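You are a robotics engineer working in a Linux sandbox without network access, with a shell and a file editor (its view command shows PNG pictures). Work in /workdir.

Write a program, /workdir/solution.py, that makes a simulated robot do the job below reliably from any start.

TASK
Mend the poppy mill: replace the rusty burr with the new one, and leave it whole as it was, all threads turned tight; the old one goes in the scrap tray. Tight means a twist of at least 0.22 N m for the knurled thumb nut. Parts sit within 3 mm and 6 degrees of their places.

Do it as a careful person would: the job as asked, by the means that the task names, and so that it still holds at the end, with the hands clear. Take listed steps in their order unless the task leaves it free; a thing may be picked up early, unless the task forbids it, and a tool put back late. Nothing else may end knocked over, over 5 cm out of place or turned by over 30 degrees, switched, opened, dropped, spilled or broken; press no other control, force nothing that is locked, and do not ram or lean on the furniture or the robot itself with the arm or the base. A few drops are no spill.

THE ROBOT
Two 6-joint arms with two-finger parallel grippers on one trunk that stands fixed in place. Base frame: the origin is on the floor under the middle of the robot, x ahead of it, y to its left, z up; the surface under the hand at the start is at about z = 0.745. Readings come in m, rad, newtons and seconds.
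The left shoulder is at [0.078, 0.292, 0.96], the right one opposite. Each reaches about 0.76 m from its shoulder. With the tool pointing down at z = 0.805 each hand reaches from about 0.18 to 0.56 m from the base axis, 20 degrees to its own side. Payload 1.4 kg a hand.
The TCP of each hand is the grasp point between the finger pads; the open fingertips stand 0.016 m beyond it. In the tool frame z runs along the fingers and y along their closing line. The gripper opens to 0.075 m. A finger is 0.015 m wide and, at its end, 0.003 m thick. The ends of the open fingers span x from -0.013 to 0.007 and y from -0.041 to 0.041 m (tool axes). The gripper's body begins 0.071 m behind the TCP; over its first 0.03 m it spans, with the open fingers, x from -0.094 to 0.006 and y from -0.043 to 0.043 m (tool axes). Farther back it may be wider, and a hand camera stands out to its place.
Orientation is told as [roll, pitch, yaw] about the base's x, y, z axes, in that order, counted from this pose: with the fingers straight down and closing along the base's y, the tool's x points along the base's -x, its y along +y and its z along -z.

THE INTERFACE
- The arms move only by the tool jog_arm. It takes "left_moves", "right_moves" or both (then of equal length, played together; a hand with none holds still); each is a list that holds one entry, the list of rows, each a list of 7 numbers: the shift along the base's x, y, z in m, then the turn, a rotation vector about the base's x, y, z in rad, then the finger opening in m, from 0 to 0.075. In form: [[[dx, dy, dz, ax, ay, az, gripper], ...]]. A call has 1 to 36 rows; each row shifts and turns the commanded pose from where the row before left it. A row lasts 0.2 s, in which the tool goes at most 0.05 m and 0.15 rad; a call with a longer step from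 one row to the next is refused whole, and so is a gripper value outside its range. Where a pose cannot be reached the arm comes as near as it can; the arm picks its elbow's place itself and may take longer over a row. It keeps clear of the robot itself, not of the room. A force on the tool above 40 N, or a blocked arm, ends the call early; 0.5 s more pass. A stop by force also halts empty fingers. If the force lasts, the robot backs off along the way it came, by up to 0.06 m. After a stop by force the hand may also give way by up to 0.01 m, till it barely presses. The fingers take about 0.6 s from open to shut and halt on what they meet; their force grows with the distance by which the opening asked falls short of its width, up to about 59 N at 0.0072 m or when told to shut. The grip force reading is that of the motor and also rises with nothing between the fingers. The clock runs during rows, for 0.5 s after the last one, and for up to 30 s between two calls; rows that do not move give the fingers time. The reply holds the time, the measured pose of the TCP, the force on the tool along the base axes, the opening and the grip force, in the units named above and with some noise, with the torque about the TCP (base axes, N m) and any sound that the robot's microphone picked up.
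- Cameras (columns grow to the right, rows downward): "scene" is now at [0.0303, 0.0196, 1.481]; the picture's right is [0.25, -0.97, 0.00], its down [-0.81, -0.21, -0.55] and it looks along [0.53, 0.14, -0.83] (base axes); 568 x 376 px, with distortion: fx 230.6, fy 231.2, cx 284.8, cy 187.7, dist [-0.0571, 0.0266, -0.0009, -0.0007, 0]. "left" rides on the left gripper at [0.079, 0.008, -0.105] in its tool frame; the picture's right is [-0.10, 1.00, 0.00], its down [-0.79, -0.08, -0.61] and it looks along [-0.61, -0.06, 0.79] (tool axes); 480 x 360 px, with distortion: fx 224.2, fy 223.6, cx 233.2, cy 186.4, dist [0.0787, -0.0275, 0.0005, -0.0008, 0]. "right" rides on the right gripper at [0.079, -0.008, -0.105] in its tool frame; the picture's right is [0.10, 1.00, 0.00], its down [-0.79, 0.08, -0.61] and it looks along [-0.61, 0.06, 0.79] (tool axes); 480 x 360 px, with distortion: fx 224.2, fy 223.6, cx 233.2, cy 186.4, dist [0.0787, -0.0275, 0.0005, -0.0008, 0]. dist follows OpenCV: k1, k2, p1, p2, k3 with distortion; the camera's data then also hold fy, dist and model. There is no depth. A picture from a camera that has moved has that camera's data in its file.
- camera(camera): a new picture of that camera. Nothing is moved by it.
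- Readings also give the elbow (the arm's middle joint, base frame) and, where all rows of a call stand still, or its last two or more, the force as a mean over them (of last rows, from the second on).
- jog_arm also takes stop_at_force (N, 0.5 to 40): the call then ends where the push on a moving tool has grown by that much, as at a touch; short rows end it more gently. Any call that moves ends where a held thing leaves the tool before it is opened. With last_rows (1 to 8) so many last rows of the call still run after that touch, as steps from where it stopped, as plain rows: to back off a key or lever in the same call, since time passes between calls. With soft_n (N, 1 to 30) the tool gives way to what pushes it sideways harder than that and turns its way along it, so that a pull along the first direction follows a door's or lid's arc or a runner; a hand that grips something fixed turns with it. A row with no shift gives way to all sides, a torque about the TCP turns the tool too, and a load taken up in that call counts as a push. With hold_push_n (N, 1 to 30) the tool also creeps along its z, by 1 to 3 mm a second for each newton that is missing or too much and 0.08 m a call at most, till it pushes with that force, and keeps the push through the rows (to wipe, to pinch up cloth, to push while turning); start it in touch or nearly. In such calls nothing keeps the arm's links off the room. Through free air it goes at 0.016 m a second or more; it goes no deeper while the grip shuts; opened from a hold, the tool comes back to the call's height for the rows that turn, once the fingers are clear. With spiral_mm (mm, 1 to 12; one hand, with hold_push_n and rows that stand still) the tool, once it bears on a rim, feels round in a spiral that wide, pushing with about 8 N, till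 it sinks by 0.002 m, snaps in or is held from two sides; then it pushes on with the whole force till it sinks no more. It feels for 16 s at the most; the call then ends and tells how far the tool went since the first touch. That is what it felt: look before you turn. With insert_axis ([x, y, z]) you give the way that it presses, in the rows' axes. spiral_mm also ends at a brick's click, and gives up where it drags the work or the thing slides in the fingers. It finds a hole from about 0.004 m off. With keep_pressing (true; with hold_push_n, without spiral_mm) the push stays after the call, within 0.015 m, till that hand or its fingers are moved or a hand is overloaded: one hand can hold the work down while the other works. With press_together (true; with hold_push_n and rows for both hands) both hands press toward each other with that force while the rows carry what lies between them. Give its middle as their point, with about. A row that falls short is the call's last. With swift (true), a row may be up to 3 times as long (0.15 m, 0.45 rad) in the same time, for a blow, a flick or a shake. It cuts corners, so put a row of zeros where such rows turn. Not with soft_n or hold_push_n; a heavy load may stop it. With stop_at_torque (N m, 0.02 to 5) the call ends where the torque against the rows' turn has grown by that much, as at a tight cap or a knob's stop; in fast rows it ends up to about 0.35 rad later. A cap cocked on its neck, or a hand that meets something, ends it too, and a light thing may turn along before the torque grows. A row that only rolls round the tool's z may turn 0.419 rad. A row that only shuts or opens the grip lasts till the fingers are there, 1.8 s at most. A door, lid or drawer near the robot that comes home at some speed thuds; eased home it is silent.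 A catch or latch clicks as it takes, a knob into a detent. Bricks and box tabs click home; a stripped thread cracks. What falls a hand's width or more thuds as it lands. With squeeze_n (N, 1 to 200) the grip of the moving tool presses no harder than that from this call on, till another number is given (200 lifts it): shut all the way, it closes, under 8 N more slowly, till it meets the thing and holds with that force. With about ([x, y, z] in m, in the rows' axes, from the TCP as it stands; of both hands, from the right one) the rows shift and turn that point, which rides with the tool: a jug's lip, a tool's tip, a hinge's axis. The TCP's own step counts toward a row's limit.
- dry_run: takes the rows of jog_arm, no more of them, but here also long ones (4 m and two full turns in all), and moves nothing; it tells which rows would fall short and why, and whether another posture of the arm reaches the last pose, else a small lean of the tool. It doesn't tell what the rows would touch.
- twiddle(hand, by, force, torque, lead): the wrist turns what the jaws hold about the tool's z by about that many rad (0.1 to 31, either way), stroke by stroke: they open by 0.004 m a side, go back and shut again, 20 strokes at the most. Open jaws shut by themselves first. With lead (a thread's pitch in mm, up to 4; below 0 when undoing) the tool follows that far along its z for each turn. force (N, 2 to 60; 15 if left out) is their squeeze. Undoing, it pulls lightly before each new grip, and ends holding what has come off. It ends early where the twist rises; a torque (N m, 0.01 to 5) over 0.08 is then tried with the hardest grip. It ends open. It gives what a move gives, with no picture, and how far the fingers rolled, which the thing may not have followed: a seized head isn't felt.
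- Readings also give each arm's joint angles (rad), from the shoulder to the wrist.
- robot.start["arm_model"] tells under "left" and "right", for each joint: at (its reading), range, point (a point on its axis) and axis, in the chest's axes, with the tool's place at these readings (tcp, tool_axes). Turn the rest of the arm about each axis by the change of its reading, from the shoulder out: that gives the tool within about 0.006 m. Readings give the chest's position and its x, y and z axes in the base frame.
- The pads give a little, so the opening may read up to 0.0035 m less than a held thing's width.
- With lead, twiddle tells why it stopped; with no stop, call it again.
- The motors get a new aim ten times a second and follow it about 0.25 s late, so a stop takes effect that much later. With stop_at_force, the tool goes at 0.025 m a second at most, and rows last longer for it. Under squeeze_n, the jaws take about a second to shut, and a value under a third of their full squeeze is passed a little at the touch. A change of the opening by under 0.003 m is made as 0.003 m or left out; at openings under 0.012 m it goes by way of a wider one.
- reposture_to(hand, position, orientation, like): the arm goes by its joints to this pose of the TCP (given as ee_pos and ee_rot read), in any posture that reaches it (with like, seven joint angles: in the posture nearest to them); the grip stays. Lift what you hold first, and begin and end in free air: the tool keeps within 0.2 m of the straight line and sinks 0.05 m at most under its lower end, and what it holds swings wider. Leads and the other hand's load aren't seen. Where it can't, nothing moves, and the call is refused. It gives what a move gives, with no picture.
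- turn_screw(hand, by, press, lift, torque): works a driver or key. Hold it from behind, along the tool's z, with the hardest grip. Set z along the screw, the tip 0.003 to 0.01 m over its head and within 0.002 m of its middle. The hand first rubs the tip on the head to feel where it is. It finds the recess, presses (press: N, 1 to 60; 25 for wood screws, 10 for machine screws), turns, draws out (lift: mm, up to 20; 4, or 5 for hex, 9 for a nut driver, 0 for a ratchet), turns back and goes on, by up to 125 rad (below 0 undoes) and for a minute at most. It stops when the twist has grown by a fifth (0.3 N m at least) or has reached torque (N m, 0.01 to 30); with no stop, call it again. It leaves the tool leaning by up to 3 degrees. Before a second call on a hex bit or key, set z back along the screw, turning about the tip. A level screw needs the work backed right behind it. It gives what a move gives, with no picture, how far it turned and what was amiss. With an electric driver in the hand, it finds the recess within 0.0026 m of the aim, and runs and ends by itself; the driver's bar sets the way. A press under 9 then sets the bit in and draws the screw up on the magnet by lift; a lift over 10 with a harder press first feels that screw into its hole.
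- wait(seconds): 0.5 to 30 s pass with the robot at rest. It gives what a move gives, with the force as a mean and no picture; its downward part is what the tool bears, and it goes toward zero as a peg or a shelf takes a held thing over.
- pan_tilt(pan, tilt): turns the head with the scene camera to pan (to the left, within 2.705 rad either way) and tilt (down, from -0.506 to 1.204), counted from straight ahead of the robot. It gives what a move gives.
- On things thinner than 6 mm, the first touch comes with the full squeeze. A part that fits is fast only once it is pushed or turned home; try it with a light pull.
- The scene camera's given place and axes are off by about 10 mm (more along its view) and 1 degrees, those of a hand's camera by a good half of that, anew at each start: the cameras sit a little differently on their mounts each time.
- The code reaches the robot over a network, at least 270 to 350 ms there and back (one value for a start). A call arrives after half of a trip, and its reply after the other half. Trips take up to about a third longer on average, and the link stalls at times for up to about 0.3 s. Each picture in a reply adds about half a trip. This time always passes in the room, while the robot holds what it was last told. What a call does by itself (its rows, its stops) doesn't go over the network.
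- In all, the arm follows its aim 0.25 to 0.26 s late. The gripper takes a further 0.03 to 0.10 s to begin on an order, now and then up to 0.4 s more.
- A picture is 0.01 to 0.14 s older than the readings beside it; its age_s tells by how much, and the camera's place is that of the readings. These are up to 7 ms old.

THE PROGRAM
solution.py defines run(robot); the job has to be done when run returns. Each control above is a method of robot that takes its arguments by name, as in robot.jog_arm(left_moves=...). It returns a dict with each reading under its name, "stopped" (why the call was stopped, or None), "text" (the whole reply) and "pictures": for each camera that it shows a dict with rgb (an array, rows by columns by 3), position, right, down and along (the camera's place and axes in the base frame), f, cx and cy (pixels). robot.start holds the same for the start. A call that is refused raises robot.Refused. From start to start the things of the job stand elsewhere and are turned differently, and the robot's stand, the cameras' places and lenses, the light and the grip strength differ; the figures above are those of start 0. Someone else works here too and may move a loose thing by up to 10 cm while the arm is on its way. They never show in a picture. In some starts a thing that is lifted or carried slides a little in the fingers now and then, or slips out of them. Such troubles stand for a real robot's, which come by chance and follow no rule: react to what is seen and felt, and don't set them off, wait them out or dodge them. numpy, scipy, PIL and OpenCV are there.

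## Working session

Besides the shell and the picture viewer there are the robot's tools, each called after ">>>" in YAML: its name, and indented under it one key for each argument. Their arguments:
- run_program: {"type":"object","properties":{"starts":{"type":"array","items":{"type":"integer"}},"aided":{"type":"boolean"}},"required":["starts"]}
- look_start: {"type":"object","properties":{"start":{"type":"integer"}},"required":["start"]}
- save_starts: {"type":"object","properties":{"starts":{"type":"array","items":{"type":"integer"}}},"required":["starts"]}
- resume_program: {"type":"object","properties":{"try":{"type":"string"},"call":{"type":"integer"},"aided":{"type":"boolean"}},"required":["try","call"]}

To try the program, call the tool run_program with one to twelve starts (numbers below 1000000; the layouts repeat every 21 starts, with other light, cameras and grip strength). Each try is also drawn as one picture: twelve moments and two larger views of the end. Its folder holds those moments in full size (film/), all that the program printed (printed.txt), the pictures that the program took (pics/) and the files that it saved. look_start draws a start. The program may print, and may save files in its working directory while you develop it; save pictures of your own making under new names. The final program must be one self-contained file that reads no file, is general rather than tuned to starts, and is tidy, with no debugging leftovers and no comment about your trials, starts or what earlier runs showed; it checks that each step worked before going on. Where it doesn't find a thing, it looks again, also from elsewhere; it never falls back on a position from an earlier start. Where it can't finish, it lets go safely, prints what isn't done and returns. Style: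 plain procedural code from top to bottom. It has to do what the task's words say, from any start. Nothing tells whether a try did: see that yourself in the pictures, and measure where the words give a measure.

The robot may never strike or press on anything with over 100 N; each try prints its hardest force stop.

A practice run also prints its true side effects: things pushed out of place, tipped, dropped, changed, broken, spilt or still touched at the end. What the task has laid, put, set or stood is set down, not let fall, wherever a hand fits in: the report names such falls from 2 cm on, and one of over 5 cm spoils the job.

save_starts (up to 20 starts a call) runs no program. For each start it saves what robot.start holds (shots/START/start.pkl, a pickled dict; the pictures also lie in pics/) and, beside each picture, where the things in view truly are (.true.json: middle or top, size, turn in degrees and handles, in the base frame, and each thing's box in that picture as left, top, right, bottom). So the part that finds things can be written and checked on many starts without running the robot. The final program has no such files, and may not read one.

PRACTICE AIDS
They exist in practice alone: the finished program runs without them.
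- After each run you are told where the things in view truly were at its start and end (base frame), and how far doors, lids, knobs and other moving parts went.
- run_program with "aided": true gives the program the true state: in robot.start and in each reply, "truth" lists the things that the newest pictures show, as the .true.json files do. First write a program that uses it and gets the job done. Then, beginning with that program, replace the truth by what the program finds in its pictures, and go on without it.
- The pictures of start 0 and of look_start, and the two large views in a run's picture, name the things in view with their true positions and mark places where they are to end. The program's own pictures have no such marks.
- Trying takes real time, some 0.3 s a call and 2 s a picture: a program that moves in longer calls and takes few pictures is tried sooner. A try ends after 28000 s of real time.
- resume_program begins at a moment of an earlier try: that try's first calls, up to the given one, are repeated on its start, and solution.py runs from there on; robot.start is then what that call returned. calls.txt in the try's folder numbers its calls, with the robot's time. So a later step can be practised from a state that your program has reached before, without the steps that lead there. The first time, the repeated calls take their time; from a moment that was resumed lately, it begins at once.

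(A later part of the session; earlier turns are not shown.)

```bash
cd /workdir; cat src/b_vision.py src/c_plan.py
```

```text
# ---------------------------------------------------------------- pictures

def make_view(picture):
    rgb = picture["rgb"].astype(np.float32)
    return SimpleNamespace(rgb=rgb, logs=np.log(rgb + 12), mask=np.zeros(rgb.shape[:2], np.uint8),
                           focus=np.array([picture["f"], picture.get("fy", picture["f"])]),
                           centre=np.array([picture["cx"], picture["cy"]]), dist=picture.get("dist", np.zeros(5)),
                           p=picture["position"] - TABLE * UP,
                           R=axes_of([picture["right"], picture["down"], picture["along"]]))


def pixels(view, points):
    local = (points - view.p) @ view.R
    x, y = np.moveaxis(local[..., :2] / np.maximum(local[..., 2:], MM), -1, 0)
    k1, k2, p1, p2, k3 = view.dist
    r2 = np.minimum(x * x + y * y, 2.2)
    scale = 1 + r2 * (k1 + r2 * (k2 + r2 * k3))
    bent = np.stack([x * scale + 2 * p1 * x * y + p2 * (r2 + 2 * x * x),
                     y * scale + p1 * (r2 + 2 * y * y) + 2 * p2 * x * y], -1)
    return bent * view.focus + view.centre


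def sample(image, uv):
    flat = uv.reshape(len(uv), -1, 2).astype(np.float32)
    values = cv2.remap(image, flat, None, cv2.INTER_LINEAR, borderMode=cv2.BORDER_REPLICATE)
    return values.reshape(uv.shape[:-1] + image.shape[2:])


def covered_by(mask, uv):
    """The mask's value at these pixels; all outside the picture counts as fully covered."""
    u, v = np.moveaxis(np.round(uv).astype(int), -1, 0)
    height, width = mask.shape
    inside = (u > 2) & (v > 2) & (u < width - 3) & (v < height - 3)
    return np.where(inside, mask[v * inside, u * inside], 255)


def paint(mask, view, points, value=255, convex=True):
    if ((points - view.p) @ view.R[:, 2]).min() > 0.002:
        corners = np.round(np.clip(pixels(view, points), -3000, 3000)).astype(np.int32)
        corners = cv2.convexHull(corners) if convex else corners
        cv2.fillPoly(mask, [corners], value)
        cv2.polylines(mask, [corners], True, value, 5)


def altered(original, **changes):
    return SimpleNamespace(**{**vars(original), **changes})


def masked(view, things):
    """The view with these things blanked out."""
    result = altered(view, mask=view.mask.copy())
    for thing in things:
        for middle, band in cones(thing):
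            paint(result.mask, view, thing.p + cone_points(middle, band, thing.power) @ thing.R.T)
    return result


def look_from_head():
    return make_view(world.robot.camera(camera="scene")["pictures"]["scene"])


def place_view(arm, view):
    view.p, view.R = arm.p + arm.R @ arm.camera_p, arm.R @ arm.camera_R


def look(arm):
    """A picture of the hand's camera with the hand blanked out. The wrist may have crept on since
    the last reading; the camera's stated axes tell by how much."""
    view = make_view(world.robot.camera(camera=arm.name)["pictures"][arm.name])
    _, R, J = forward(arm, arm.q)
    set_joints(arm, arm.q + np.r_[0, 0, 0, solve(J[3:, 3:], turn_of(view.R @ arm.stated_camera_R.T @ R.T))])
    place_view(arm, view)
    finger = subdivide(np.r_[FINGER, FINGER_ROOT, FINGER[:1]], 8)[0]
    for shape in np.split(both_fingers(finger, arm.width), 2) + [subdivide(np.r_[RAIL, RAIL[:1]], 12)[0]]:
        paint(view.mask, view, arm.p + shape @ arm.R.T, convex=False)
    return view


# ---------------------------------------------------------------- fitting outlines

def trace(view, points, tangents, outward, pivot):
    """Edge points in a picture: pixel, outward normal, and how the pixel moves with a shift of the
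    points and a turn about the pivot."""
    uv = pixels(view, points)
    moves = np.stack([pixels(view, points + 1e-5 * axis) - uv for axis in np.eye(3)], -1) / 1e-5
    along = np.einsum("nij,nj->ni", moves, tangents)
    normal = along[:, ::-1] * [1, -1] / (norm(along, axis=1)[:, None] + 1e-12)
    normal *= np.where(np.einsum("ni,nij,nj->n", normal, moves, outward) < 0, -1, 1)[:, None]
    return SimpleNamespace(points=points, uv=uv, normal=normal, tint=np.zeros((len(uv), 3)),
                           slope=np.concatenate([moves, np.cross((points - pivot)[:, None], moves)], -1))


def select(edges, chosen):
    return SimpleNamespace(**{name: values[chosen] for name, values in vars(edges).items()})


def outline(view, thing, change=np.zeros(6)):
    """The edges of a thing that show in a view, after a change of its pose (shift and turn).
    Each has the number of its band; those within the thing's silhouette are flagged as inner."""
    p, R = thing.p + change[:3], turn(change[3:]) @ thing.R
    eye = (view.p - p) @ R
    cover, pieces = np.zeros_like(view.mask), []
    for level, (r0, z0, r1, z1) in enumerate(thing.bands):
        unit = circle(int(np.clip(r1 / (0.55 * MM), 36, 96)), thing.power)
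        low, high, tangent = unit * r0 + z0 * UP, unit * r1 + z1 * UP, np.roll(unit, -1, 0) - np.roll(unit, 1, 0)
        paint(cover, view, p + np.r_[low, high] @ R.T, level)
        facing = (np.cross(tangent, high - low) * (eye - low)).sum(1)
        near = facing > 0
        walls = np.flatnonzero(near != np.roll(near, 1))
        walls -= np.abs(facing[walls - 1]) < np.abs(facing[walls])
        if level == 0 or r0 > thing.bands[level - 1, 2] + MM or z0 > thing.bands[level - 1, 3] + MM:
            pieces.append((low[near], tangent[near], level, False))
        pieces.append((high[~near], tangent[~near], level, False))
        pieces += [(*subdivide(np.array([low[i], high[i]]), int((z1 - z0) / (3 * MM))), level, False) for i in walls]
        if thing.bore is not None and not (thing.bands[level + 1:, 0] > r1 - MM).any():
            pieces.append((high[near], tangent[near], level, True))
    for middle, band in thing.extras:
        paint(cover, view, p + cone_points(middle, band) @ R.T, int(np.searchsorted(thing.bands[:, 3], band[1])))
    if thing.bore is not None:
        pieces.append((circle(12) * thing.bore[0] + thing.bore[1] * UP, np.cross(UP, circle(12)), level, True))
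    points, tangents = (np.concatenate([piece[i] for piece in pieces]) for i in (0, 1))
    edges = trace(view, p + points @ R.T, tangents @ R.T, points * [1, 1, 0] @ R.T, p)
    edges.level, edges.inner = (np.concatenate([[piece[i]] * len(piece[0]) for piece in pieces]) for i in (2, 3))
    edges.inner = edges.inner > 0
    edges.shown = covered_by(np.maximum(cover, view.mask), edges.uv) <= edges.level
    return edges


def edge_strength(steps, tint):
    """A step in colour counts along the edge's tint, or by its size where the edge has none."""
    return np.where(tint.any(-1), np.maximum((steps * tint).sum(-1), 0), norm(steps, axis=-1))


def find_edges(view, edges, window):
    """How far along its normal the best edge lies from each point, and how strong that edge is."""
    offsets = np.arange(-window - 1.5, window + 1.6, 0.5)
    beside = np.array([-1.0, 0.0, 1.0])[:, None] * (edges.normal[:, ::-1] * [-1, 1])[:, None, None]
    across = offsets[:, None, None] * edges.normal[:, None, None]
    profile = sample(view.rgb, edges.uv[:, None, None] + across + beside).mean(2)
    strength, offsets = edge_strength(profile[:, 4:] - profile[:, :-4], edges.tint[:, None]), offsets[3:-3]
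    before, here, after = strength[:, :-2], strength[:, 1:-1], strength[:, 2:]
    score = ((here >= before) & (here > after)) * here * np.exp(-0.5 * (offsets / window) ** 2)
    best = np.arange(len(score)), score.argmax(1)
    bend = np.minimum(before[best] - 2 * here[best] + after[best], -1e-6)
    return offsets[best[1]] + 0.25 * (before[best] - after[best]) / bend, here[best] * (score[best] > 0)


def refine(view, edges_at, doubt, change, windows):
    """Draw edges onto those of the picture. Gives the change of pose, the doubt left in it, and
    the share of the edges that the picture bears out."""
    doubt_left, share = doubt, 0.0
    for window in windows:
        edges = edges_at(change)
        if len(edges.uv) < 8:
            return change, doubt, 0.0
        offset, strength = find_edges(view, edges, window)
        slope = np.einsum("ni,nij->nj", edges.normal, edges.slope)
        found = strength > np.where(edges.tint.any(1), 8, 14)
        offset = np.where(found, offset, 0) + slope @ change
        for _ in range(4):
            miss = offset - slope @ change
            weights = found / (1 + (4 * miss / window) ** 2) / 0.5 ** 2
            doubt_left = inv(inv(doubt) + slope.T @ (weights[:, None] * slope))
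            change = doubt_left @ slope.T @ (weights * offset)
        share = np.mean(found & (np.abs(offset - slope @ change) < 1))
    return change, doubt_left, share


def scatter(view, edges, doubt):
    """The change of pose, among many within the doubt, that puts most points on edges."""
    random = np.random.default_rng(0)
    root, best = np.linalg.cholesky(doubt), np.zeros(6)
    for spread, gap in ((1.3, 2.0), (0.5, 1.5), (0.2, 1.0)) if len(edges.uv) else ():
        trials = best + spread * np.r_[np.zeros((1, 6)), random.normal(size=(700, 6))]
        uv = edges.uv + np.einsum("nij,tj->tni", edges.slope, trials @ root.T)
        steps = sample(view.rgb, uv + gap * edges.normal) - sample(view.rgb, uv - gap * edges.normal)
        score = np.tanh(edge_strength(steps, edges.tint) / 60).mean(1) - 0.003 * (trials ** 2).sum(1)
        best = trials[score.argmax()]
    return root @ best


def fit(view, thing, doubt):
    """Fit a thing whose pose is nearly known. Gives the share of edges seen, with place and axes."""
    def edges_at(change):
        edges = outline(view, thing, change)
        return select(edges, edges.shown)

    change, _, share = refine(view, edges_at, doubt, scatter(view, edges_at(np.zeros(6)), doubt), (3, 2, 2))
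    return share, thing.p + change[:3], turn(change[3:]) @ thing.R


def sweep(view, thing, reach):
    """Slide a thing's silhouette over the table, within a reach in x and y.
    Gives the best score, which is at most 1, with its place and axes."""
    pixel = norm(thing.p - view.p) / view.focus[0]
    gap = max(1.5, 0.14 * thing.bands[:, 2].max() / pixel)
    xs, ys = (np.linspace(-r, r, 2 * int(r / (0.7 * gap * pixel)) + 3) for r in np.ones(2) * reach)
    tone = cv2.GaussianBlur(view.logs @ thing.hue, (0, 0), gap / 3)
    best = -1.0, thing.p, thing.R
    for yaw in np.arange(0, 90, 90 if thing.power == 2 else 10) * DEG:
        edges = outline(view, thing, np.r_[0, 0, 0, yaw * UP])
        edges = select(edges, ~edges.inner & (edges.level < 2))
        for x in xs:
            shifts = np.c_[np.full(len(ys), x), ys, np.zeros(len(ys))]
            uv = pixels(view, edges.points + shifts[:, None])
            contrast = sample(tone, uv + gap * edges.normal) - sample(tone, uv - gap * edges.normal)
            shown = covered_by(view.mask, uv) == 0
            score = (np.tanh(np.maximum(contrast, -0.3)) * shown).sum(1) / np.maximum(shown.sum(1), 0.55 * len(edges.uv))
            if score.max() > best[0]:
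                best = score.max(), thing.p + shifts[score.argmax()], turn(yaw * UP) @ thing.R
    return best


def measure_yaw(view, thing, span):
    """Turn a thing about its axis, by up to the span, to where its marks lie on edges.
    Gives how well they stand out there, or 0 if they do not."""
    points, tangents = thing.marks
    angles = np.arange(-np.pi, np.pi, DEG)
    scores = []
    for angle in angles:
        R = thing.R @ turn(angle * UP)
        edges = trace(view, thing.p + points @ R.T, tangents @ R.T, points, thing.p)
        steps = sample(view.rgb, edges.uv + edges.normal) - sample(view.rgb, edges.uv - edges.normal)
        shown = covered_by(view.mask, edges.uv) == 0
        scores.append((np.tanh(norm(steps, axis=1) / 70) * shown).sum() / max(shown.sum(), 0.5 * len(shown)))
    scores = np.array(scores) - np.median(scores)
    best = np.where(np.abs(angles) <= span, scores, -1).argmax()
    if scores[best] < 0.12:
        return 0.0
    around = np.arange(-6, 7)
    weights = np.maximum(scores[(best + around) % len(scores)] - 0.6 * scores[best], 0)
    thing.R = thing.R @ turn((angles[best] + np.average(around, weights=weights) * DEG) * UP)
    return scores[best]


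# ---------------------------------------------------------------- what the pictures tell

def calibrate_camera(arm):
    """Find how the hand's camera truly sits by the outline of the open fingers."""
    view = look(arm)
    view.p, view.R = arm.camera_p, arm.camera_R
    points, tangents = (values[3:] for values in subdivide(FINGER, 6))
    points, tangents = both_fingers(points, arm.width), np.r_[tangents, tangents * [1, -1, 1]]

    def edges_at(change):
        moved = view.p + change[:3] + (points - view.p) @ turn(change[3:]).T
        edges = trace(view, moved, tangents, tangents, view.p)
        along = pixels(view, moved + 0.01 * tangents) - edges.uv
        edges.normal = along[:, ::-1] * [1, -1] * np.sign(points[:, 1:2]) / norm(along, axis=1)[:, None]
        edges.tint[:] = 0.58
        return edges

    edges = edges_at(np.zeros(6))
    tone = cv2.GaussianBlur(view.logs.mean(2), (0, 0), 2.0)
    shifts = np.mgrid[-16:17, -10:11, -18:19:2].reshape(3, -1).T * MM @ view.R.T
    uv = pixels(view, points + shifts[:, None])
    score = np.clip(sample(tone, uv + edges.normal) - sample(tone, uv - edges.normal), -0.05, 0.15).mean(1)
    doubt = np.diag(np.repeat([0.01, 0.008], 3) ** 2)
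    change, _, share = refine(view, edges_at, doubt, np.r_[shifts[score.argmax()], 0, 0, 0], (5, 3, 2, 2))
    if share > 0.6:
        back = turn(-change[3:])
        arm.camera_p, arm.camera_R = arm.camera_p - back @ change[:3], back @ arm.camera_R
    return share > 0.6


def forget_remainder(arm):
    """What was learnt of the arm's errors near one posture fades as the arm leaves that posture."""
    fade = np.ones(len(arm.errors))
    fade[REMAINDER] = 0.0 if arm.checked_at is None else np.exp(-norm(arm.q - arm.checked_at) / 0.6)
    arm.errors = arm.errors * fade
    arm.doubt = arm.doubt * np.outer(fade, fade) + np.diag((1 - fade ** 2) * (ERROR_SPREAD * (2.5 if arm.part else 1)) ** 2)
    set_joints(arm, arm.q)


def fit_upright(view, thing, shape, doubt, rough, rough_doubt):
    """Fit a thing from a rough start. The foot and the tray have strong edges within their outline,
    so where the fit is poor it is tried again from one that goes by their hue alone."""
    plain = thing in (world.foot, world.tray)

    def edges_at(change, levels=99):
        edges = outline(view, shape, change)
        edges.tint[edges.level == 0] = plain * thing.hue / norm(thing.hue)
        return select(edges, edges.shown & (edges.level < levels) & ((edges.level != 1) | (not plain)))

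    def fit_from(start, doubt_left, *_):
        return refine(view, edges_at, doubt, start + scatter(view, edges_at(start), 2 * doubt_left), (3, 2, 2))

    fits, rim = [fit_from(rough, rough_doubt)], edges_at(rough, 1)
    if plain and len(rim.uv) and fits[0][2] < 0.9:
        tone = view.logs @ thing.hue
        tone = np.clip(tone - np.median(sample(tone, rim.uv + 12 * rim.normal)), -0.9, 0)
        for image in (view.rgb, tone[..., None] * 30 * thing.hue):
            fits.append(fit_from(*refine(altered(view, rgb=image), lambda change: edges_at(change, 1), doubt, rough, (10, 5, 3))))
    return max(fits, key=lambda result: result[2])


def on_board(view, thing):
    """Whether a thing is seen against the blue of the spares board rather than against wood."""
    edges = outline(view, thing)
    edges = select(edges, edges.shown & ~edges.inner)
    return len(edges.uv) > 0 and np.percentile(sample(view.logs, edges.uv + 4 * edges.normal) @ [1, 0, -1], 30) < -0.03


def sight(arm, view, thing, reach=0.0):
    """Find a thing that stands on the table, where it was or within a reach of that. The fit
    corrects both the thing's place and the arm's errors. Tells whether the thing was seen."""
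    forget_remainder(arm)
    place_view(arm, view)
    others = [mill_shape() if other is world.foot else other for other in world.things
              if other is not thing and other.place in ("table", "hand") and not (other is world.tray and in_tray(thing))]
    clear = masked(view, others)
    slopes = -error_slopes(arm)
    slopes[:3] += np.cross(slopes[3:].T, thing.p - arm.p).T
    arm_doubt = slopes @ arm.doubt @ slopes.T
    span = reach + 3 * np.sqrt(arm_doubt[0, 0] + arm_doubt[1, 1] + thing.doubt ** 2) + 0.004
    score, p, R = sweep(clear, altered(thing, hue=RUST_ON_RED) if in_tray(thing) else thing, span)
    if score < (0.35 if norm(p - thing.p) < 0.012 else 0.55):
        return False
    if thing is world.new and on_board(clear, altered(thing, p=p)) != (thing.p[2] > 0):
        thing.p = np.r_[thing.p[:2], BOARD_FLOOR - thing.p[2]]
        _, p, R = sweep(clear, thing, span + 0.01)

    across = np.c_[np.linalg.svd([p - view.p])[2][1:], np.zeros((2, 3))]
    offset, blur = across[:, :3] @ (p - thing.p), (0.1 * thing.bands[0, 0] + 0.7 * MM) ** 2 * np.eye(2)
    own = np.diag(np.square([thing.doubt, thing.doubt, 0.1 * thing.doubt, 0, 0, 5 * DEG * (thing.power > 2)]) + 1e-10)
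    if reach and offset @ solve(across @ (arm_doubt + own) @ across.T + blur, offset) > 16:
        own[0, 0] = own[1, 1] = reach ** 2
    doubt = arm_doubt + own
    gain = doubt @ across.T @ inv(across @ doubt @ across.T + blur)
    shape = mill_shape() if thing is world.foot else altered(thing, R=R)
    change, doubt_left, share = fit_upright(clear, thing, shape, doubt, gain @ offset, doubt - gain @ across @ doubt)
    if share < 0.55 or change @ solve(doubt, change) > 60:
        return False

    gain = arm.doubt @ slopes.T @ inv(doubt)
    arm.errors = arm.errors + gain @ change
    arm.doubt = arm.doubt - gain @ (doubt - doubt_left) @ gain.T
    arm.checked_at = arm.q
    set_joints(arm, arm.q)
    place_view(arm, view)
    moved = own @ solve(doubt, change)
    thing.p, thing.R, thing.doubt = thing.p + moved[:3] * [1, 1, 0], turn(moved[5] * UP) @ R, min(thing.doubt, 3 * MM)
    move_mill(world.foot.p)
    return True


def sight_held(arm, view):
    """Measure how the held part sits between the fingers, unless it still shows where it was.
    A new tilt is taken only if it explains the picture much better. The crank's weight can swing
    the hopper far round. Tells whether the part was seen."""
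    part = arm.part
    closing, axis = arm.R[:, 1], part.R[:, 2]
    axes = np.kron(np.eye(2), np.c_[np.cross(closing, axis), closing, axis])
    roll = 1.5 if part.extras else 0.1

    def fit_within(shift, tilt, swing=0.0):
        spread = np.array([shift * MM, min(shift, 0.6 + roll / 2) * MM, shift * MM / 2, min(tilt, roll) * DEG, tilt * DEG, 0.1 * DEG])
        R = part.R @ turn([0, swing * DEG, 0])
        swung = altered(part, p=part.p + part.bands[:2, 3].max() * (axis - R[:, 2]), R=R)
        return fit(view, swung, axes @ np.diag(spread ** 2) @ axes.T)

    if arm.hold_share and fit_within(0.02, 0.02)[0] > arm.hold_share - 0.15:
        return True
    share, p, R = fit_within(2.5, roll)
    if share < max(0.72 if part.extras else 0.55, arm.hold_share - 0.2):
        others = [fit_within(7.0, 6.0, swing) for swing in ((0, 15, 30, 45, 60) if part.extras else (0,))]
        share, p, R = max([(share, p, R)] + [other for other in others if other[0] > share + 0.15], key=lambda result: result[0])
    if share < max(0.55, arm.hold_share - 0.25):
        return False
    arm.hold_p, arm.hold_R, arm.hold_share = arm.R.T @ (p - arm.p), arm.R.T @ R, share
    set_joints(arm, arm.q)
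    return True


# ---------------------------------------------------------------- choosing attitudes and spots

def obstacles(ignored):
    """Upright cylinders (x, y, radius, top) round all that stands on the table but the ignored
    things. Of an ignored mill the crank's knob still counts."""
    solids = [(thing, cones(thing)) for thing in world.things
              if thing.place == "table" and thing is not world.foot and thing not in ignored]
    mill = mill_shape()
    solids.append((mill, mill.extras[-1:] if world.foot in ignored else cones(mill)))
    rows = [[*(thing.p + thing.R @ middle)[:2], max(r0, r1) * (1 if thing.power == 2 else 1.35), thing.p[2] + top]
            for thing, parts in solids for middle, (r0, _, r1, top) in parts]
    return np.array(rows + [[*world.board[:2], 0.115, 0.012]] * (world.new not in ignored)).reshape(-1, 4)


def clearance(points, cylinders):
    beside = norm(points[:, None, :2] - cylinders[:, :2], axis=2) - cylinders[:, 2]
    return np.maximum(beside, points[:, 2:] - cylinders[:, 3]).min(initial=1.0)


def opening_for(part):
    return min(part.width + 0.022, WIDE_OPEN)


def hand_points(opening):
    return np.r_[BODY, both_fingers(subdivide(np.r_[FINGER, FINGER_ROOT], 3)[0], opening)]


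def room_to_stand(arm, q, hand):
    """How far the hand is from the robot's own stand, as the robot reckons it."""
    p, R, _ = forward(arm, q)
    points = p + (GRIP_POINT + hand) @ R.T
    return points[points[:, 2] < STAND_TOP, 0].min(initial=1.0) - STAND_FRONT


def attitudes(arm, part, place, choices, on_mill=False):
    """Those of the choices (yaw, lean) in which the hand can take a part at a place and lift it
    straight up without touching anything else, roomy ones first. More room is asked for where the
    part is yet to be laid, as it may come to lie a little off."""
    spare = 0.0 if on_mill or place is part.p else 0.008
    cylinders = obstacles([part, world.foot] if on_mill else [part])
    hand = hand_points(opening_for(part))
    p = place + part.grip * UP
    top = (AXLE_TOP + 0.009 if on_mill else 0.09) + part.grip
    cramped = []
    for yaw, lean in choices:
        R = attitude(yaw, lean)
        if abs(wrap(yaw - bearing(arm, p))) > 120 * DEG or clearance(p + hand @ R.T, cylinders) < 0.006 + spare:
            continue
        q, room_above = joints_for(arm, np.r_[p[:2], top], R)
        q, room = joints_for(arm, p, R, q) if room_above > 0 else (q, 0.0)
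        if room_to_stand(arm, q, hand) < spare:
            continue
        room = min(room, room_above) - 5 * spare
        if room > 0.1:
            yield yaw, lean
        elif room > 0.01:
            cramped.append((-room, yaw, lean))
    for _, yaw, lean in sorted(cramped):
        yield yaw, lean


def first(options, what):
    for option in options:
        return option
    raise Trouble(f"there is no way to {what}")


def sideways(arm, p, leans):
    """Choices with the hand turned across the arm, where it reaches far although it leans back."""
    yaws = (95, 100, 104, 107, 110, 112, 114, 85, 70, -95, -104, -110, 50, -70, 25, -50, 0, -25)
    return [(bearing(arm, p) + yaw * DEG, lean) for lean in leans for yaw in yaws]


def ahead(arm, p, leans):
    yaws = (0, 15, -15, 30, -30, 50, -50, 70, -70, 90, -90, 110, -110)
    return [(bearing(arm, p) + yaw * DEG, lean) for yaw in yaws for lean in leans]


def astride(crank_yaw):
    """Choices with the crank between the fingers and the hand leaning clear of its knob."""
    ways = ((0, 0), (180, 0), (0, 8), (180, 8), (180, -10), (0, 15), (180, 15), (180, -20), (0, 22), (0, 28), (180, -28))
    return [(crank_yaw + (side + skew) * DEG, lean * DEG) for skew in (0, 10, -10, 22, -22) for side, lean in ways]


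def mill_attitude(part):
    """The hopper is held with the crank between the fingers. For all else the hand leans back, so
    that the axle passes in front of it and the camera looks down along the axle."""
    arm, place = world.left, world.foot.p + part.seat * UP
    choices = sideways(arm, place, np.array([-20, -26]) * DEG)
    if part is world.hopper:
        choices = astride(yaw_of(part.R if part.place == "mill" else world.runner.R))
    return first(attitudes(arm, part, place, choices, True), f"reach the {part.name} on the mill")


def free_spots(part, near):
    """Places on the bare table in front of the mill with room for a part and the fingers, nearest first.
    The tall hopper stays out of the hand's way at the mill, and all stays off the spot for the right hand."""
    cylinders = obstacles([])
    if part is not world.old and world.old.place == "mill":
        cylinders = np.r_[cylinders, [[*world.handover[:2], 0.11 if part.extras else 0.04, 1]]]
    if part.extras:
        cylinders = np.r_[cylinders, [[*world.foot.p[:2], 0.15, 1]]]
    spots = np.mgrid[0.26:0.43:0.02, -0.16:0.47:0.02, 0:1].reshape(3, -1).T
    spots = spots[np.argsort(norm(spots - near, axis=1))]
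    return [spot for spot in spots if clearance(spot[None] - UP, cylinders) > part.width / 2 + 0.04]


def gaze(arm, target, yaw, lean, height):
    """Bring the hand to where its camera sees a point just short of the finger tips, or as near
    to that as the arm reaches. The yaw is counted from the arm's own direction."""
    out = bearing(arm, target)
    R = attitude(out + yaw, lean)
    beside = np.array([0.018, 0.0, 0.0])
    ray = R @ (beside - arm.camera_p)
    p = target - R @ beside
    p = p + ray * (height - p[2]) / ray[2]
    hand, cylinders = hand_points(WIDE_OPEN), obstacles([])
    for shift in sorted(np.arange(-0.4, 0.15, 0.01), key=abs):
        place = p + shift * heading(out)
        while clearance(place + hand @ R.T, cylinders) < 0.012:
            place = place + 0.01 * UP
        q, room = joints_for(arm, place, R)
        if room > 0.05 and room_to_stand(arm, q, hand) > 0.01:
            return travel(arm, place, R)
    raise Trouble(f"the {arm.name} hand finds no place to look from")


def rest(arm):
    travel(arm, np.array([0.24, 0.47 * arm.side, 0.22]), attitude(0.6 * arm.side, 0.1))
```

```bash
cd /workdir; sed -n 1,400p src/d_steps.py
```

```text
# ---------------------------------------------------------------- finding things

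def find_from_head(things):
    for pan, tilt in ((0.1, 0.95), (0.45, 0.9), (-0.3, 0.9), (0.1, 0.75)):
        read(world.robot.pan_tilt(pan=pan, tilt=tilt))
        view = look_from_head()
        for thing in things:
            thing.p = np.array([0.45, 0.05, BOARD_FLOOR * (thing is world.new)])
            score, thing.p, thing.R = sweep(view, thing, (0.21, 0.48))
            if score > 0.55:
                things = [other for other in things if other is not thing]
        if not things:
            return
    raise Trouble("the " + " and the ".join(thing.name for thing in things) + " cannot be found")


def calibrate(arm, thing, height, angles):
    """Look at a thing from several sides (yaw, lean) to learn the arm's errors. Gives the views."""
    views, mounted = [], False
    for number, (yaw, lean) in enumerate(angles * 2):
        gaze(arm, thing.p + 0.25 * height * UP, yaw * DEG * arm.side, lean * DEG, height + (0 if views else 0.035))
        mounted = mounted or calibrate_camera(arm)
        if mounted:
            view = look(arm)
            views += [view] * sight(arm, view, thing, 0.12 * (number > len(views)))
        if len(views) == len(angles):
            return views
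    raise Trouble(f"the {arm.name} camera does not make out the {thing.name}")


def find_crank(views):
    sightings = [(measure_yaw(view, world.hopper, np.pi), yaw_of(world.hopper.R)) for view in views]
    score, yaw = max(sightings)
    if not score:
        raise Trouble("the crank cannot be made out")
    world.crank_yaw, world.hopper.R = yaw, turn(yaw * UP)


def check_mill(arm):
    """A picture that shows the mill where it stood, taken from where the hand is."""
    for _ in range(2):
        view = look(arm)
        if arm.part:
            sight_held(arm, view)
        if sight(arm, view, world.foot):
            return view
    raise Trouble("the mill is not seen where it stood")


def find_on_table(arm, thing):
    """Look for a thing from where the hand is, then from above and from other sides."""
    for yaw, lean, reach in ((None, None, 0.02), (0, 5, 0.12), (60, 0, 0.12), (-60, 0, 0.2)):
        if yaw is not None:
            gaze(arm, thing.p, yaw * DEG, lean * DEG, 0.21)
        view = look(arm)
        if sight(arm, view, thing, reach):
            return view
    raise Trouble(f"the {thing.name} cannot be found")


# ---------------------------------------------------------------- taking and leaving parts

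def grasp(arm, part):
    """Shut the fingers on a part, which settles between them. Tells whether they hold it, and
    not so deep that they could have caught the part under it as well."""
    set_fingers(arm, 0.0)
    deep = part.place == "mill" and arm.p[2] < part.p[2] + part.grip - 0.0028
    if deep or not -0.0045 < arm.width - part.width < 0.0008:
        set_fingers(arm, opening_for(part))
        return False
    closing, axis = arm.R[:, 1], part.R[:, 2]
    R = turn(np.cross(closing, axis) * (closing @ axis)) @ part.R
    middle = arm.R.T @ (part.p + part.grip * axis - arm.p) * [1, 0, 1]
    arm.hold_R = arm.R.T @ R
    arm.hold_p = middle - part.grip * arm.hold_R[:, 2]
    arm.part, arm.hold_share, arm.checked_at, part.place, part.holder = part, 0.0, None, "hand", arm
    set_joints(arm, arm.q)
    return True


def release(arm, place, p):
    """Ease off first, or the hand would shoot on when the fingers open."""
    set_fingers(arm, 0.0)
    part, arm.part, arm.load, arm.checked_at = arm.part, None, 0.0, None
    part.place, part.p, part.R, part.doubt = place, p, turn(yaw_of(part.R) * UP), 3 * MM
    world.stack += [part] * (place == "mill")
    set_fingers(arm, opening_for(part))


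def held_pose(arm, place, yaw):
    """The hand's pose, at a given yaw, that has the held part upright at a place."""
    R = turn((yaw + yaw_of(arm.part.R) - yaw_of(arm.R)) * UP) @ arm.hold_R.T
    return place - R @ arm.hold_p, R


def held_lean(arm):
    axis = arm.hold_R[:, 2]
    return np.arctan2(-axis[0], -axis[2])


def set_down(arm, place, yaw):
    """Lower the held part until it bears on what is under it, let go, and see that it lies there."""
    part = arm.part
    if norm(part.p - place) > 0.02:
        travel(arm, *held_pose(arm, place + 0.012 * UP, yaw))
    go(arm, *held_pose(arm, place - MM * UP, yaw), step=0.008, push=2.5)
    press(arm, 7)
    release(arm, "table", np.r_[part.p[:2], place[2]])
    go(arm, arm.p + (part.bands[-1, 3] - part.grip + 0.03) * UP, arm.R)
    find_on_table(arm, part)


def laying(arm, spot, lean):
    """Choices for the hand that sets down a part held at a lean."""
    return sideways(arm, spot, [lean])[:3] if lean < -12 * DEG else ahead(arm, spot, [lean])


def parking(arm, part, near):
    """Spots and yaws at which the held part can be set down."""
    for spot in free_spots(part, near):
        for yaw, _ in attitudes(arm, part, spot, laying(arm, spot, held_lean(arm))):
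            if not part.extras or norm(spot + 0.07 * heading(yaw + yaw_of(part.R) - yaw_of(arm.R)) - world.foot.p) > 0.2:
                yield spot, yaw


def any_attitude(arm, part):
    """Attitudes in which a part can be taken as it lies, only to lay it somewhere else."""
    choices = [choice for leans in ((26, 32), (12, 0, -15), (40, -22, -30)) for choice in ahead(arm, part.p, np.array(leans) * DEG)]
    return attitudes(arm, part, part.p, astride(yaw_of(part.R)) if part.extras else choices)


def pick_up(arm, part, choose):
    """Take a part from the table in an attitude that choose() gives for it as it lies. Where the
    fingers may have caught the board's rim they try again higher. Tells whether there was an attitude."""
    rise = 0.0
    for _ in range(6):
        choice = next(choose(), None)
        if choice is None:
            return False
        aimed_at, aimed_yaw, R = part.p, yaw_of(part.R), attitude(*choice)
        hover = part.p + (part.bands[-1, 3] + 0.03) * UP
        travel(arm, hover, R)
        view = find_on_table(arm, part)
        if part.marks is not None:
            R_known = part.R
            measure_yaw(view, part, np.pi if part.extras else np.pi / 2)
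            if part.extras and abs(wrap(yaw_of(part.R) - aimed_yaw)) < 7 * DEG:
                part.R = R_known
        if norm(part.p - aimed_at) > 0.015 or abs(wrap(yaw_of(part.R) - aimed_yaw)) > 6 * DEG:
            continue
        if norm(arm.p - hover) > 0.03:
            travel(arm, hover, R)
        arm.opening = opening_for(part)
        reach_down(arm, part.p + (part.grip + rise) * UP, R)
        if grasp(arm, part):
            go(arm, arm.p + 0.015 * UP, arm.R, step=0.01, free=False)
            return True
        rise = min(rise + 0.002, 0.004) * (part.p[2] > 0)
    raise Trouble(f"the {part.name} cannot be picked up")


# ---------------------------------------------------------------- taking the mill apart

def above_seat(part):
    return world.foot.p + min(part.p[2] + part.grip + 0.03, AXLE_TOP + 0.012 + part.grip) * UP


def grip_on_mill(part):
    """Grip the topmost part of the mill. Gives the yaw at which the hand can lift it."""
    arm = world.left
    yaw, lean = mill_attitude(part)
    for _ in range(4):
        travel(arm, above_seat(part), attitude(yaw, lean))
        view = check_mill(arm)
        if part.marks is not None and not part.extras:
            measure_yaw(view, part, np.pi / 2)
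        arm.opening = opening_for(part)
        go_exactly(arm, part.p + part.grip * UP, attitude(yaw, lean), 2 * MM, step=0.015)
        if grasp(arm, part):
            world.stack.pop()
            return yaw
    raise Trouble(f"the {part.name} cannot be gripped")


def loosen(part):
    """Raise the gripped part a little, pulling harder by steps. Tells whether it came."""
    arm, height = world.left, part.p[2]
    pose = held_pose(arm, world.foot.p + (height + 0.008) * UP, yaw_of(arm.R))
    for pull in (12, 18) if part is world.cap else (4, 8, 12):
        go(arm, *pose, step=0.004, push=-pull)
        if part.p[2] < height + 0.005 and pull > 4:
            rock(arm, -pull)
        if part.p[2] > height + 0.005:
            return True
    return False


def pull_off(part):
    """Lift the topmost part off the axle. Tells whether it came; if not, it is let go again."""
    arm, place, untouched = world.left, part.p, part.holder is None
    yaw = grip_on_mill(part)
    if untouched:
        note_yaws(part)
    if not loosen(part):
        release(arm, "mill", place)
        return False
    lift_clear(part, yaw)
    check_mill(arm)
    return True


def lift_clear(part, yaw):
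    arm = world.left
    for pull in (0, 3, 7, 18 if part is world.cap else 9):
        go(arm, *held_pose(arm, world.foot.p + (AXLE_TOP + 0.009) * UP, yaw), step=0.015, push=-pull, free=False)
        if part.p[2] > AXLE_TOP + 0.002:
            return
    raise Trouble(f"the {part.name} does not come off")


def note_yaws(part):
    """A part on the mill tells how its pins or holes have turned its neighbour. The runner's pins
    show that more exactly than the hopper's loose crank."""
    if part is world.hopper:
        world.hopper_yaw, world.runner.R = yaw_of(part.R), turn(yaw_of(part.R) * UP)
    if part is world.runner:
        play = wrap(yaw_of(part.R) - world.hopper_yaw, np.pi)
        world.hopper.R = turn(play * (abs(play) < 10 * DEG) * UP) @ world.hopper.R
        world.hopper_yaw = yaw_of(part.R)
    if part is world.old:
        world.foot.R = turn(yaw_of(part.R) * UP)


def park(part, near):
    arm = world.left
    set_down(arm, *first(parking(arm, part, near), f"park the {part.name}"))


def nut_strokes():
    """The yaws between which the hand can swing round the nut, and the lean that this takes."""
    arm, p = world.left, world.foot.p + 0.142 * UP
    out = bearing(arm, p)
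    options = ((out - span * DEG, out + span * DEG, lean * DEG)
               for room in (0.22, 0.12, 0.03) for span in (105, 90, 75, 60, 45) for lean in (0, 8, 14, 20, 26, 32)
               if all(joints_for(arm, p + rise * UP, attitude(out + share * span * DEG, lean * DEG))[1] > room
                      for share, rise in ((1, 0), (-1, 0), (0, 0.03), (0.5, 0), (-0.5, 0))))
    return first(options, "turn the nut")


def swing(arm, p, yaw, lean, swing_step, **options):
    """Turn the hand about an upright axis through a point."""
    out = bearing(arm, p)
    path = [arm.q]
    for share in np.linspace(0, 1, 13)[1:]:
        between = (1 - share) * (out + wrap(yaw_of(arm.R) - out)) + share * yaw
        path.append(joints_for(arm, p, attitude(between, lean), path[-1])[0])
    drive(arm, pace(arm, path, 0.06, swing_step), swift=True, **options)


def grip_nut(yaw, lean):
    """Swing the open hand to a yaw and shut it on the nut. The hand aims off by as much as it
    missed the nut before."""
    arm, nut = world.left, world.nut
    p = nut.p + NUT_GRIP * UP
    set_fingers(arm, 0.062)
    if abs(wrap(yaw - yaw_of(arm.R))) > 0.1:
        swing(arm, p + world.nut_aim, yaw, lean, 0.42, free=False)
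        world.nut_aim = np.clip(world.nut_aim + 0.8 * (p - arm.p), -0.008, 0.008)
    if norm(p - arm.p) > 0.003:
        go_exactly(arm, p, attitude(yaw, lean), 0.002)
    set_fingers(arm, 0.0)
    if abs(arm.width - nut.width) > 0.004:
        raise Trouble("the nut is not between the fingers")


def reach_nut(lean):
    arm = world.left
    R = attitude(bearing(arm, world.nut.p), lean)
    travel(arm, world.foot.p + 0.17 * UP, R)
    check_mill(arm)
    arm.opening = 0.062
    go(arm, world.nut.p + NUT_GRIP * UP, R, step=0.015)
    world.nut_aim = np.zeros(3)


def unscrew(turns):
    arm, nut = world.left, world.nut
    low, high, lean = nut_strokes()
    reach_nut(lean)
    stroke = (high - low) / (2 * np.pi)
    for _ in range(int(np.ceil(turns / stroke))):
        grip_nut(low, lean)
        nut.p = np.r_[nut.p[:2], min(nut.p[2] + stroke * PITCH, loose_seat(nut))]
        swing(arm, nut.p + NUT_GRIP * UP, high, lean, 0.3, free=False)
    set_fingers(arm, opening_for(nut))


def take_off(part):
    """Take the topmost part off the mill and leave it on the table."""
    if part.place == "mill":
        if part is world.nut and part.p[2] < loose_seat(part) - 1e-6:
            unscrew(FREE_TURNS + 0.3 - (part.p[2] - part.seat) / PITCH)
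        if not pull_off(part):
            if part is world.nut:
                part.p = part.p - PITCH * UP
            raise Trouble(f"the {part.name} does not come loose")
    if part.place == "hand" and part is world.old:
        set_down(world.left, *first(handover_spots(), "hand over the rusty burr"))
    if part.place == "hand":
        park(part, world.foot.p - 0.12 * heading(bearing(world.left, world.foot.p)))


# ---------------------------------------------------------------- the rusty burr

def tray_attitude(leans, spare):
    """An attitude in which the right hand reaches over the scrap tray with a length to spare."""
    arm = world.right
    p = world.tray.p + 0.06 * UP + spare * heading(bearing(arm, world.tray.p))
    return first((choice for choice in ahead(arm, p, leans) if joints_for(arm, p, attitude(*choice))[1] > 0.03),
                 "reach the scrap tray")


def tray_lean():
    return tray_attitude(np.array([24, 30, 36, 42]) * DEG, 0.025)[1]


def handover_spots():
    """Spots, with the left hand's yaw, where that hand can leave the rusty burr and the right one can take it."""
    left, right = world.left, world.right
    left_lean, right_lean = held_lean(left) if left.part else -20 * DEG, tray_lean()
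    for spot in free_spots(world.old, world.handover):
        if any(attitudes(right, world.old, spot, ahead(right, spot, [right_lean]))):
            for yaw, _ in attitudes(left, world.old, spot, laying(left, spot, left_lean)):
                yield spot, yaw


def take_over_rusty_burr():
    """Get the rusty burr into the right hand. Where that cannot reach it, the left one brings it nearer."""
    left, right, burr = world.left, world.right, world.old
    for _ in range(2):
        rest(left)
        calibrate(right, burr, 0.09, [(0, 10), (-30, 25)])
        gaze(right, world.tray.p, 0, 20 * DEG, 0.12)
        find_on_table(right, world.tray)
        if pick_up(right, burr, lambda: attitudes(right, burr, burr.p, ahead(right, burr.p, [tray_lean()]))):
            sight_held(right, look(right))
            return
        rest(right)
        if pick_up(left, burr, lambda: any_attitude(left, burr)):
            set_down(left, *first(handover_spots(), "hand over the rusty burr"))
    raise Trouble("the right hand cannot reach the rusty burr")


def scrap_rusty_burr():
    arm, burr, tray = world.right, world.old, world.tray
    if not in_tray(burr):
        take_over_rusty_burr()
        for _ in range(4):
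            aimed_at, yaw = tray.p, tray_attitude([held_lean(arm)], 0.0)[0]
            travel(arm, *held_pose(arm, tray.p + 0.045 * UP, yaw))
            find_on_table(arm, tray)
            if norm(tray.p - aimed_at) < 0.015:
                break
        go_exactly(arm, *held_pose(arm, tray.p + 0.016 * UP, yaw), 1.5 * MM, step=0.02)
        set_down(arm, tray.p + TRAY_FLOOR * UP, yaw)
    if not in_tray(burr):
        raise Trouble("the rusty burr is not in the scrap tray")
    burr.place = "tray"
    rest(arm)


# ---------------------------------------------------------------- building the mill up

def keyed_yaw(part):
    """The yaw that a part has to have on the mill, and the turn after which it looks the same."""
    if part is world.new:
        return yaw_of(world.foot.R), np.pi
    if part is world.runner:
        return world.crank_yaw, np.pi
    if part is world.hopper:
        return yaw_of(world.runner.R), 2 * np.pi
    return None


def fetch(part, yaw, lean):
    """Pick a part up so that it suits the mill with the hand in the given attitude. Where it
    cannot be taken like that as it lies, first lay it somewhere better."""
    arm, key = world.left, keyed_yaw(part)

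    def suitable():
        choices = sideways(arm, part.p, [lean])
        if key:
            choices = [(yaw + yaw_of(part.R) - key[0] + extra + slack * DEG, lean)
                       for slack in (0, 5, -5) for extra in np.arange(0, 6, key[1])]
            choices.sort(key=lambda choice: wrap(choice[0] - bearing(arm, part.p)) < 0)
        return attitudes(arm, part, part.p, choices if part.p[0] < 0.46 else [])

    def better_spots():
```

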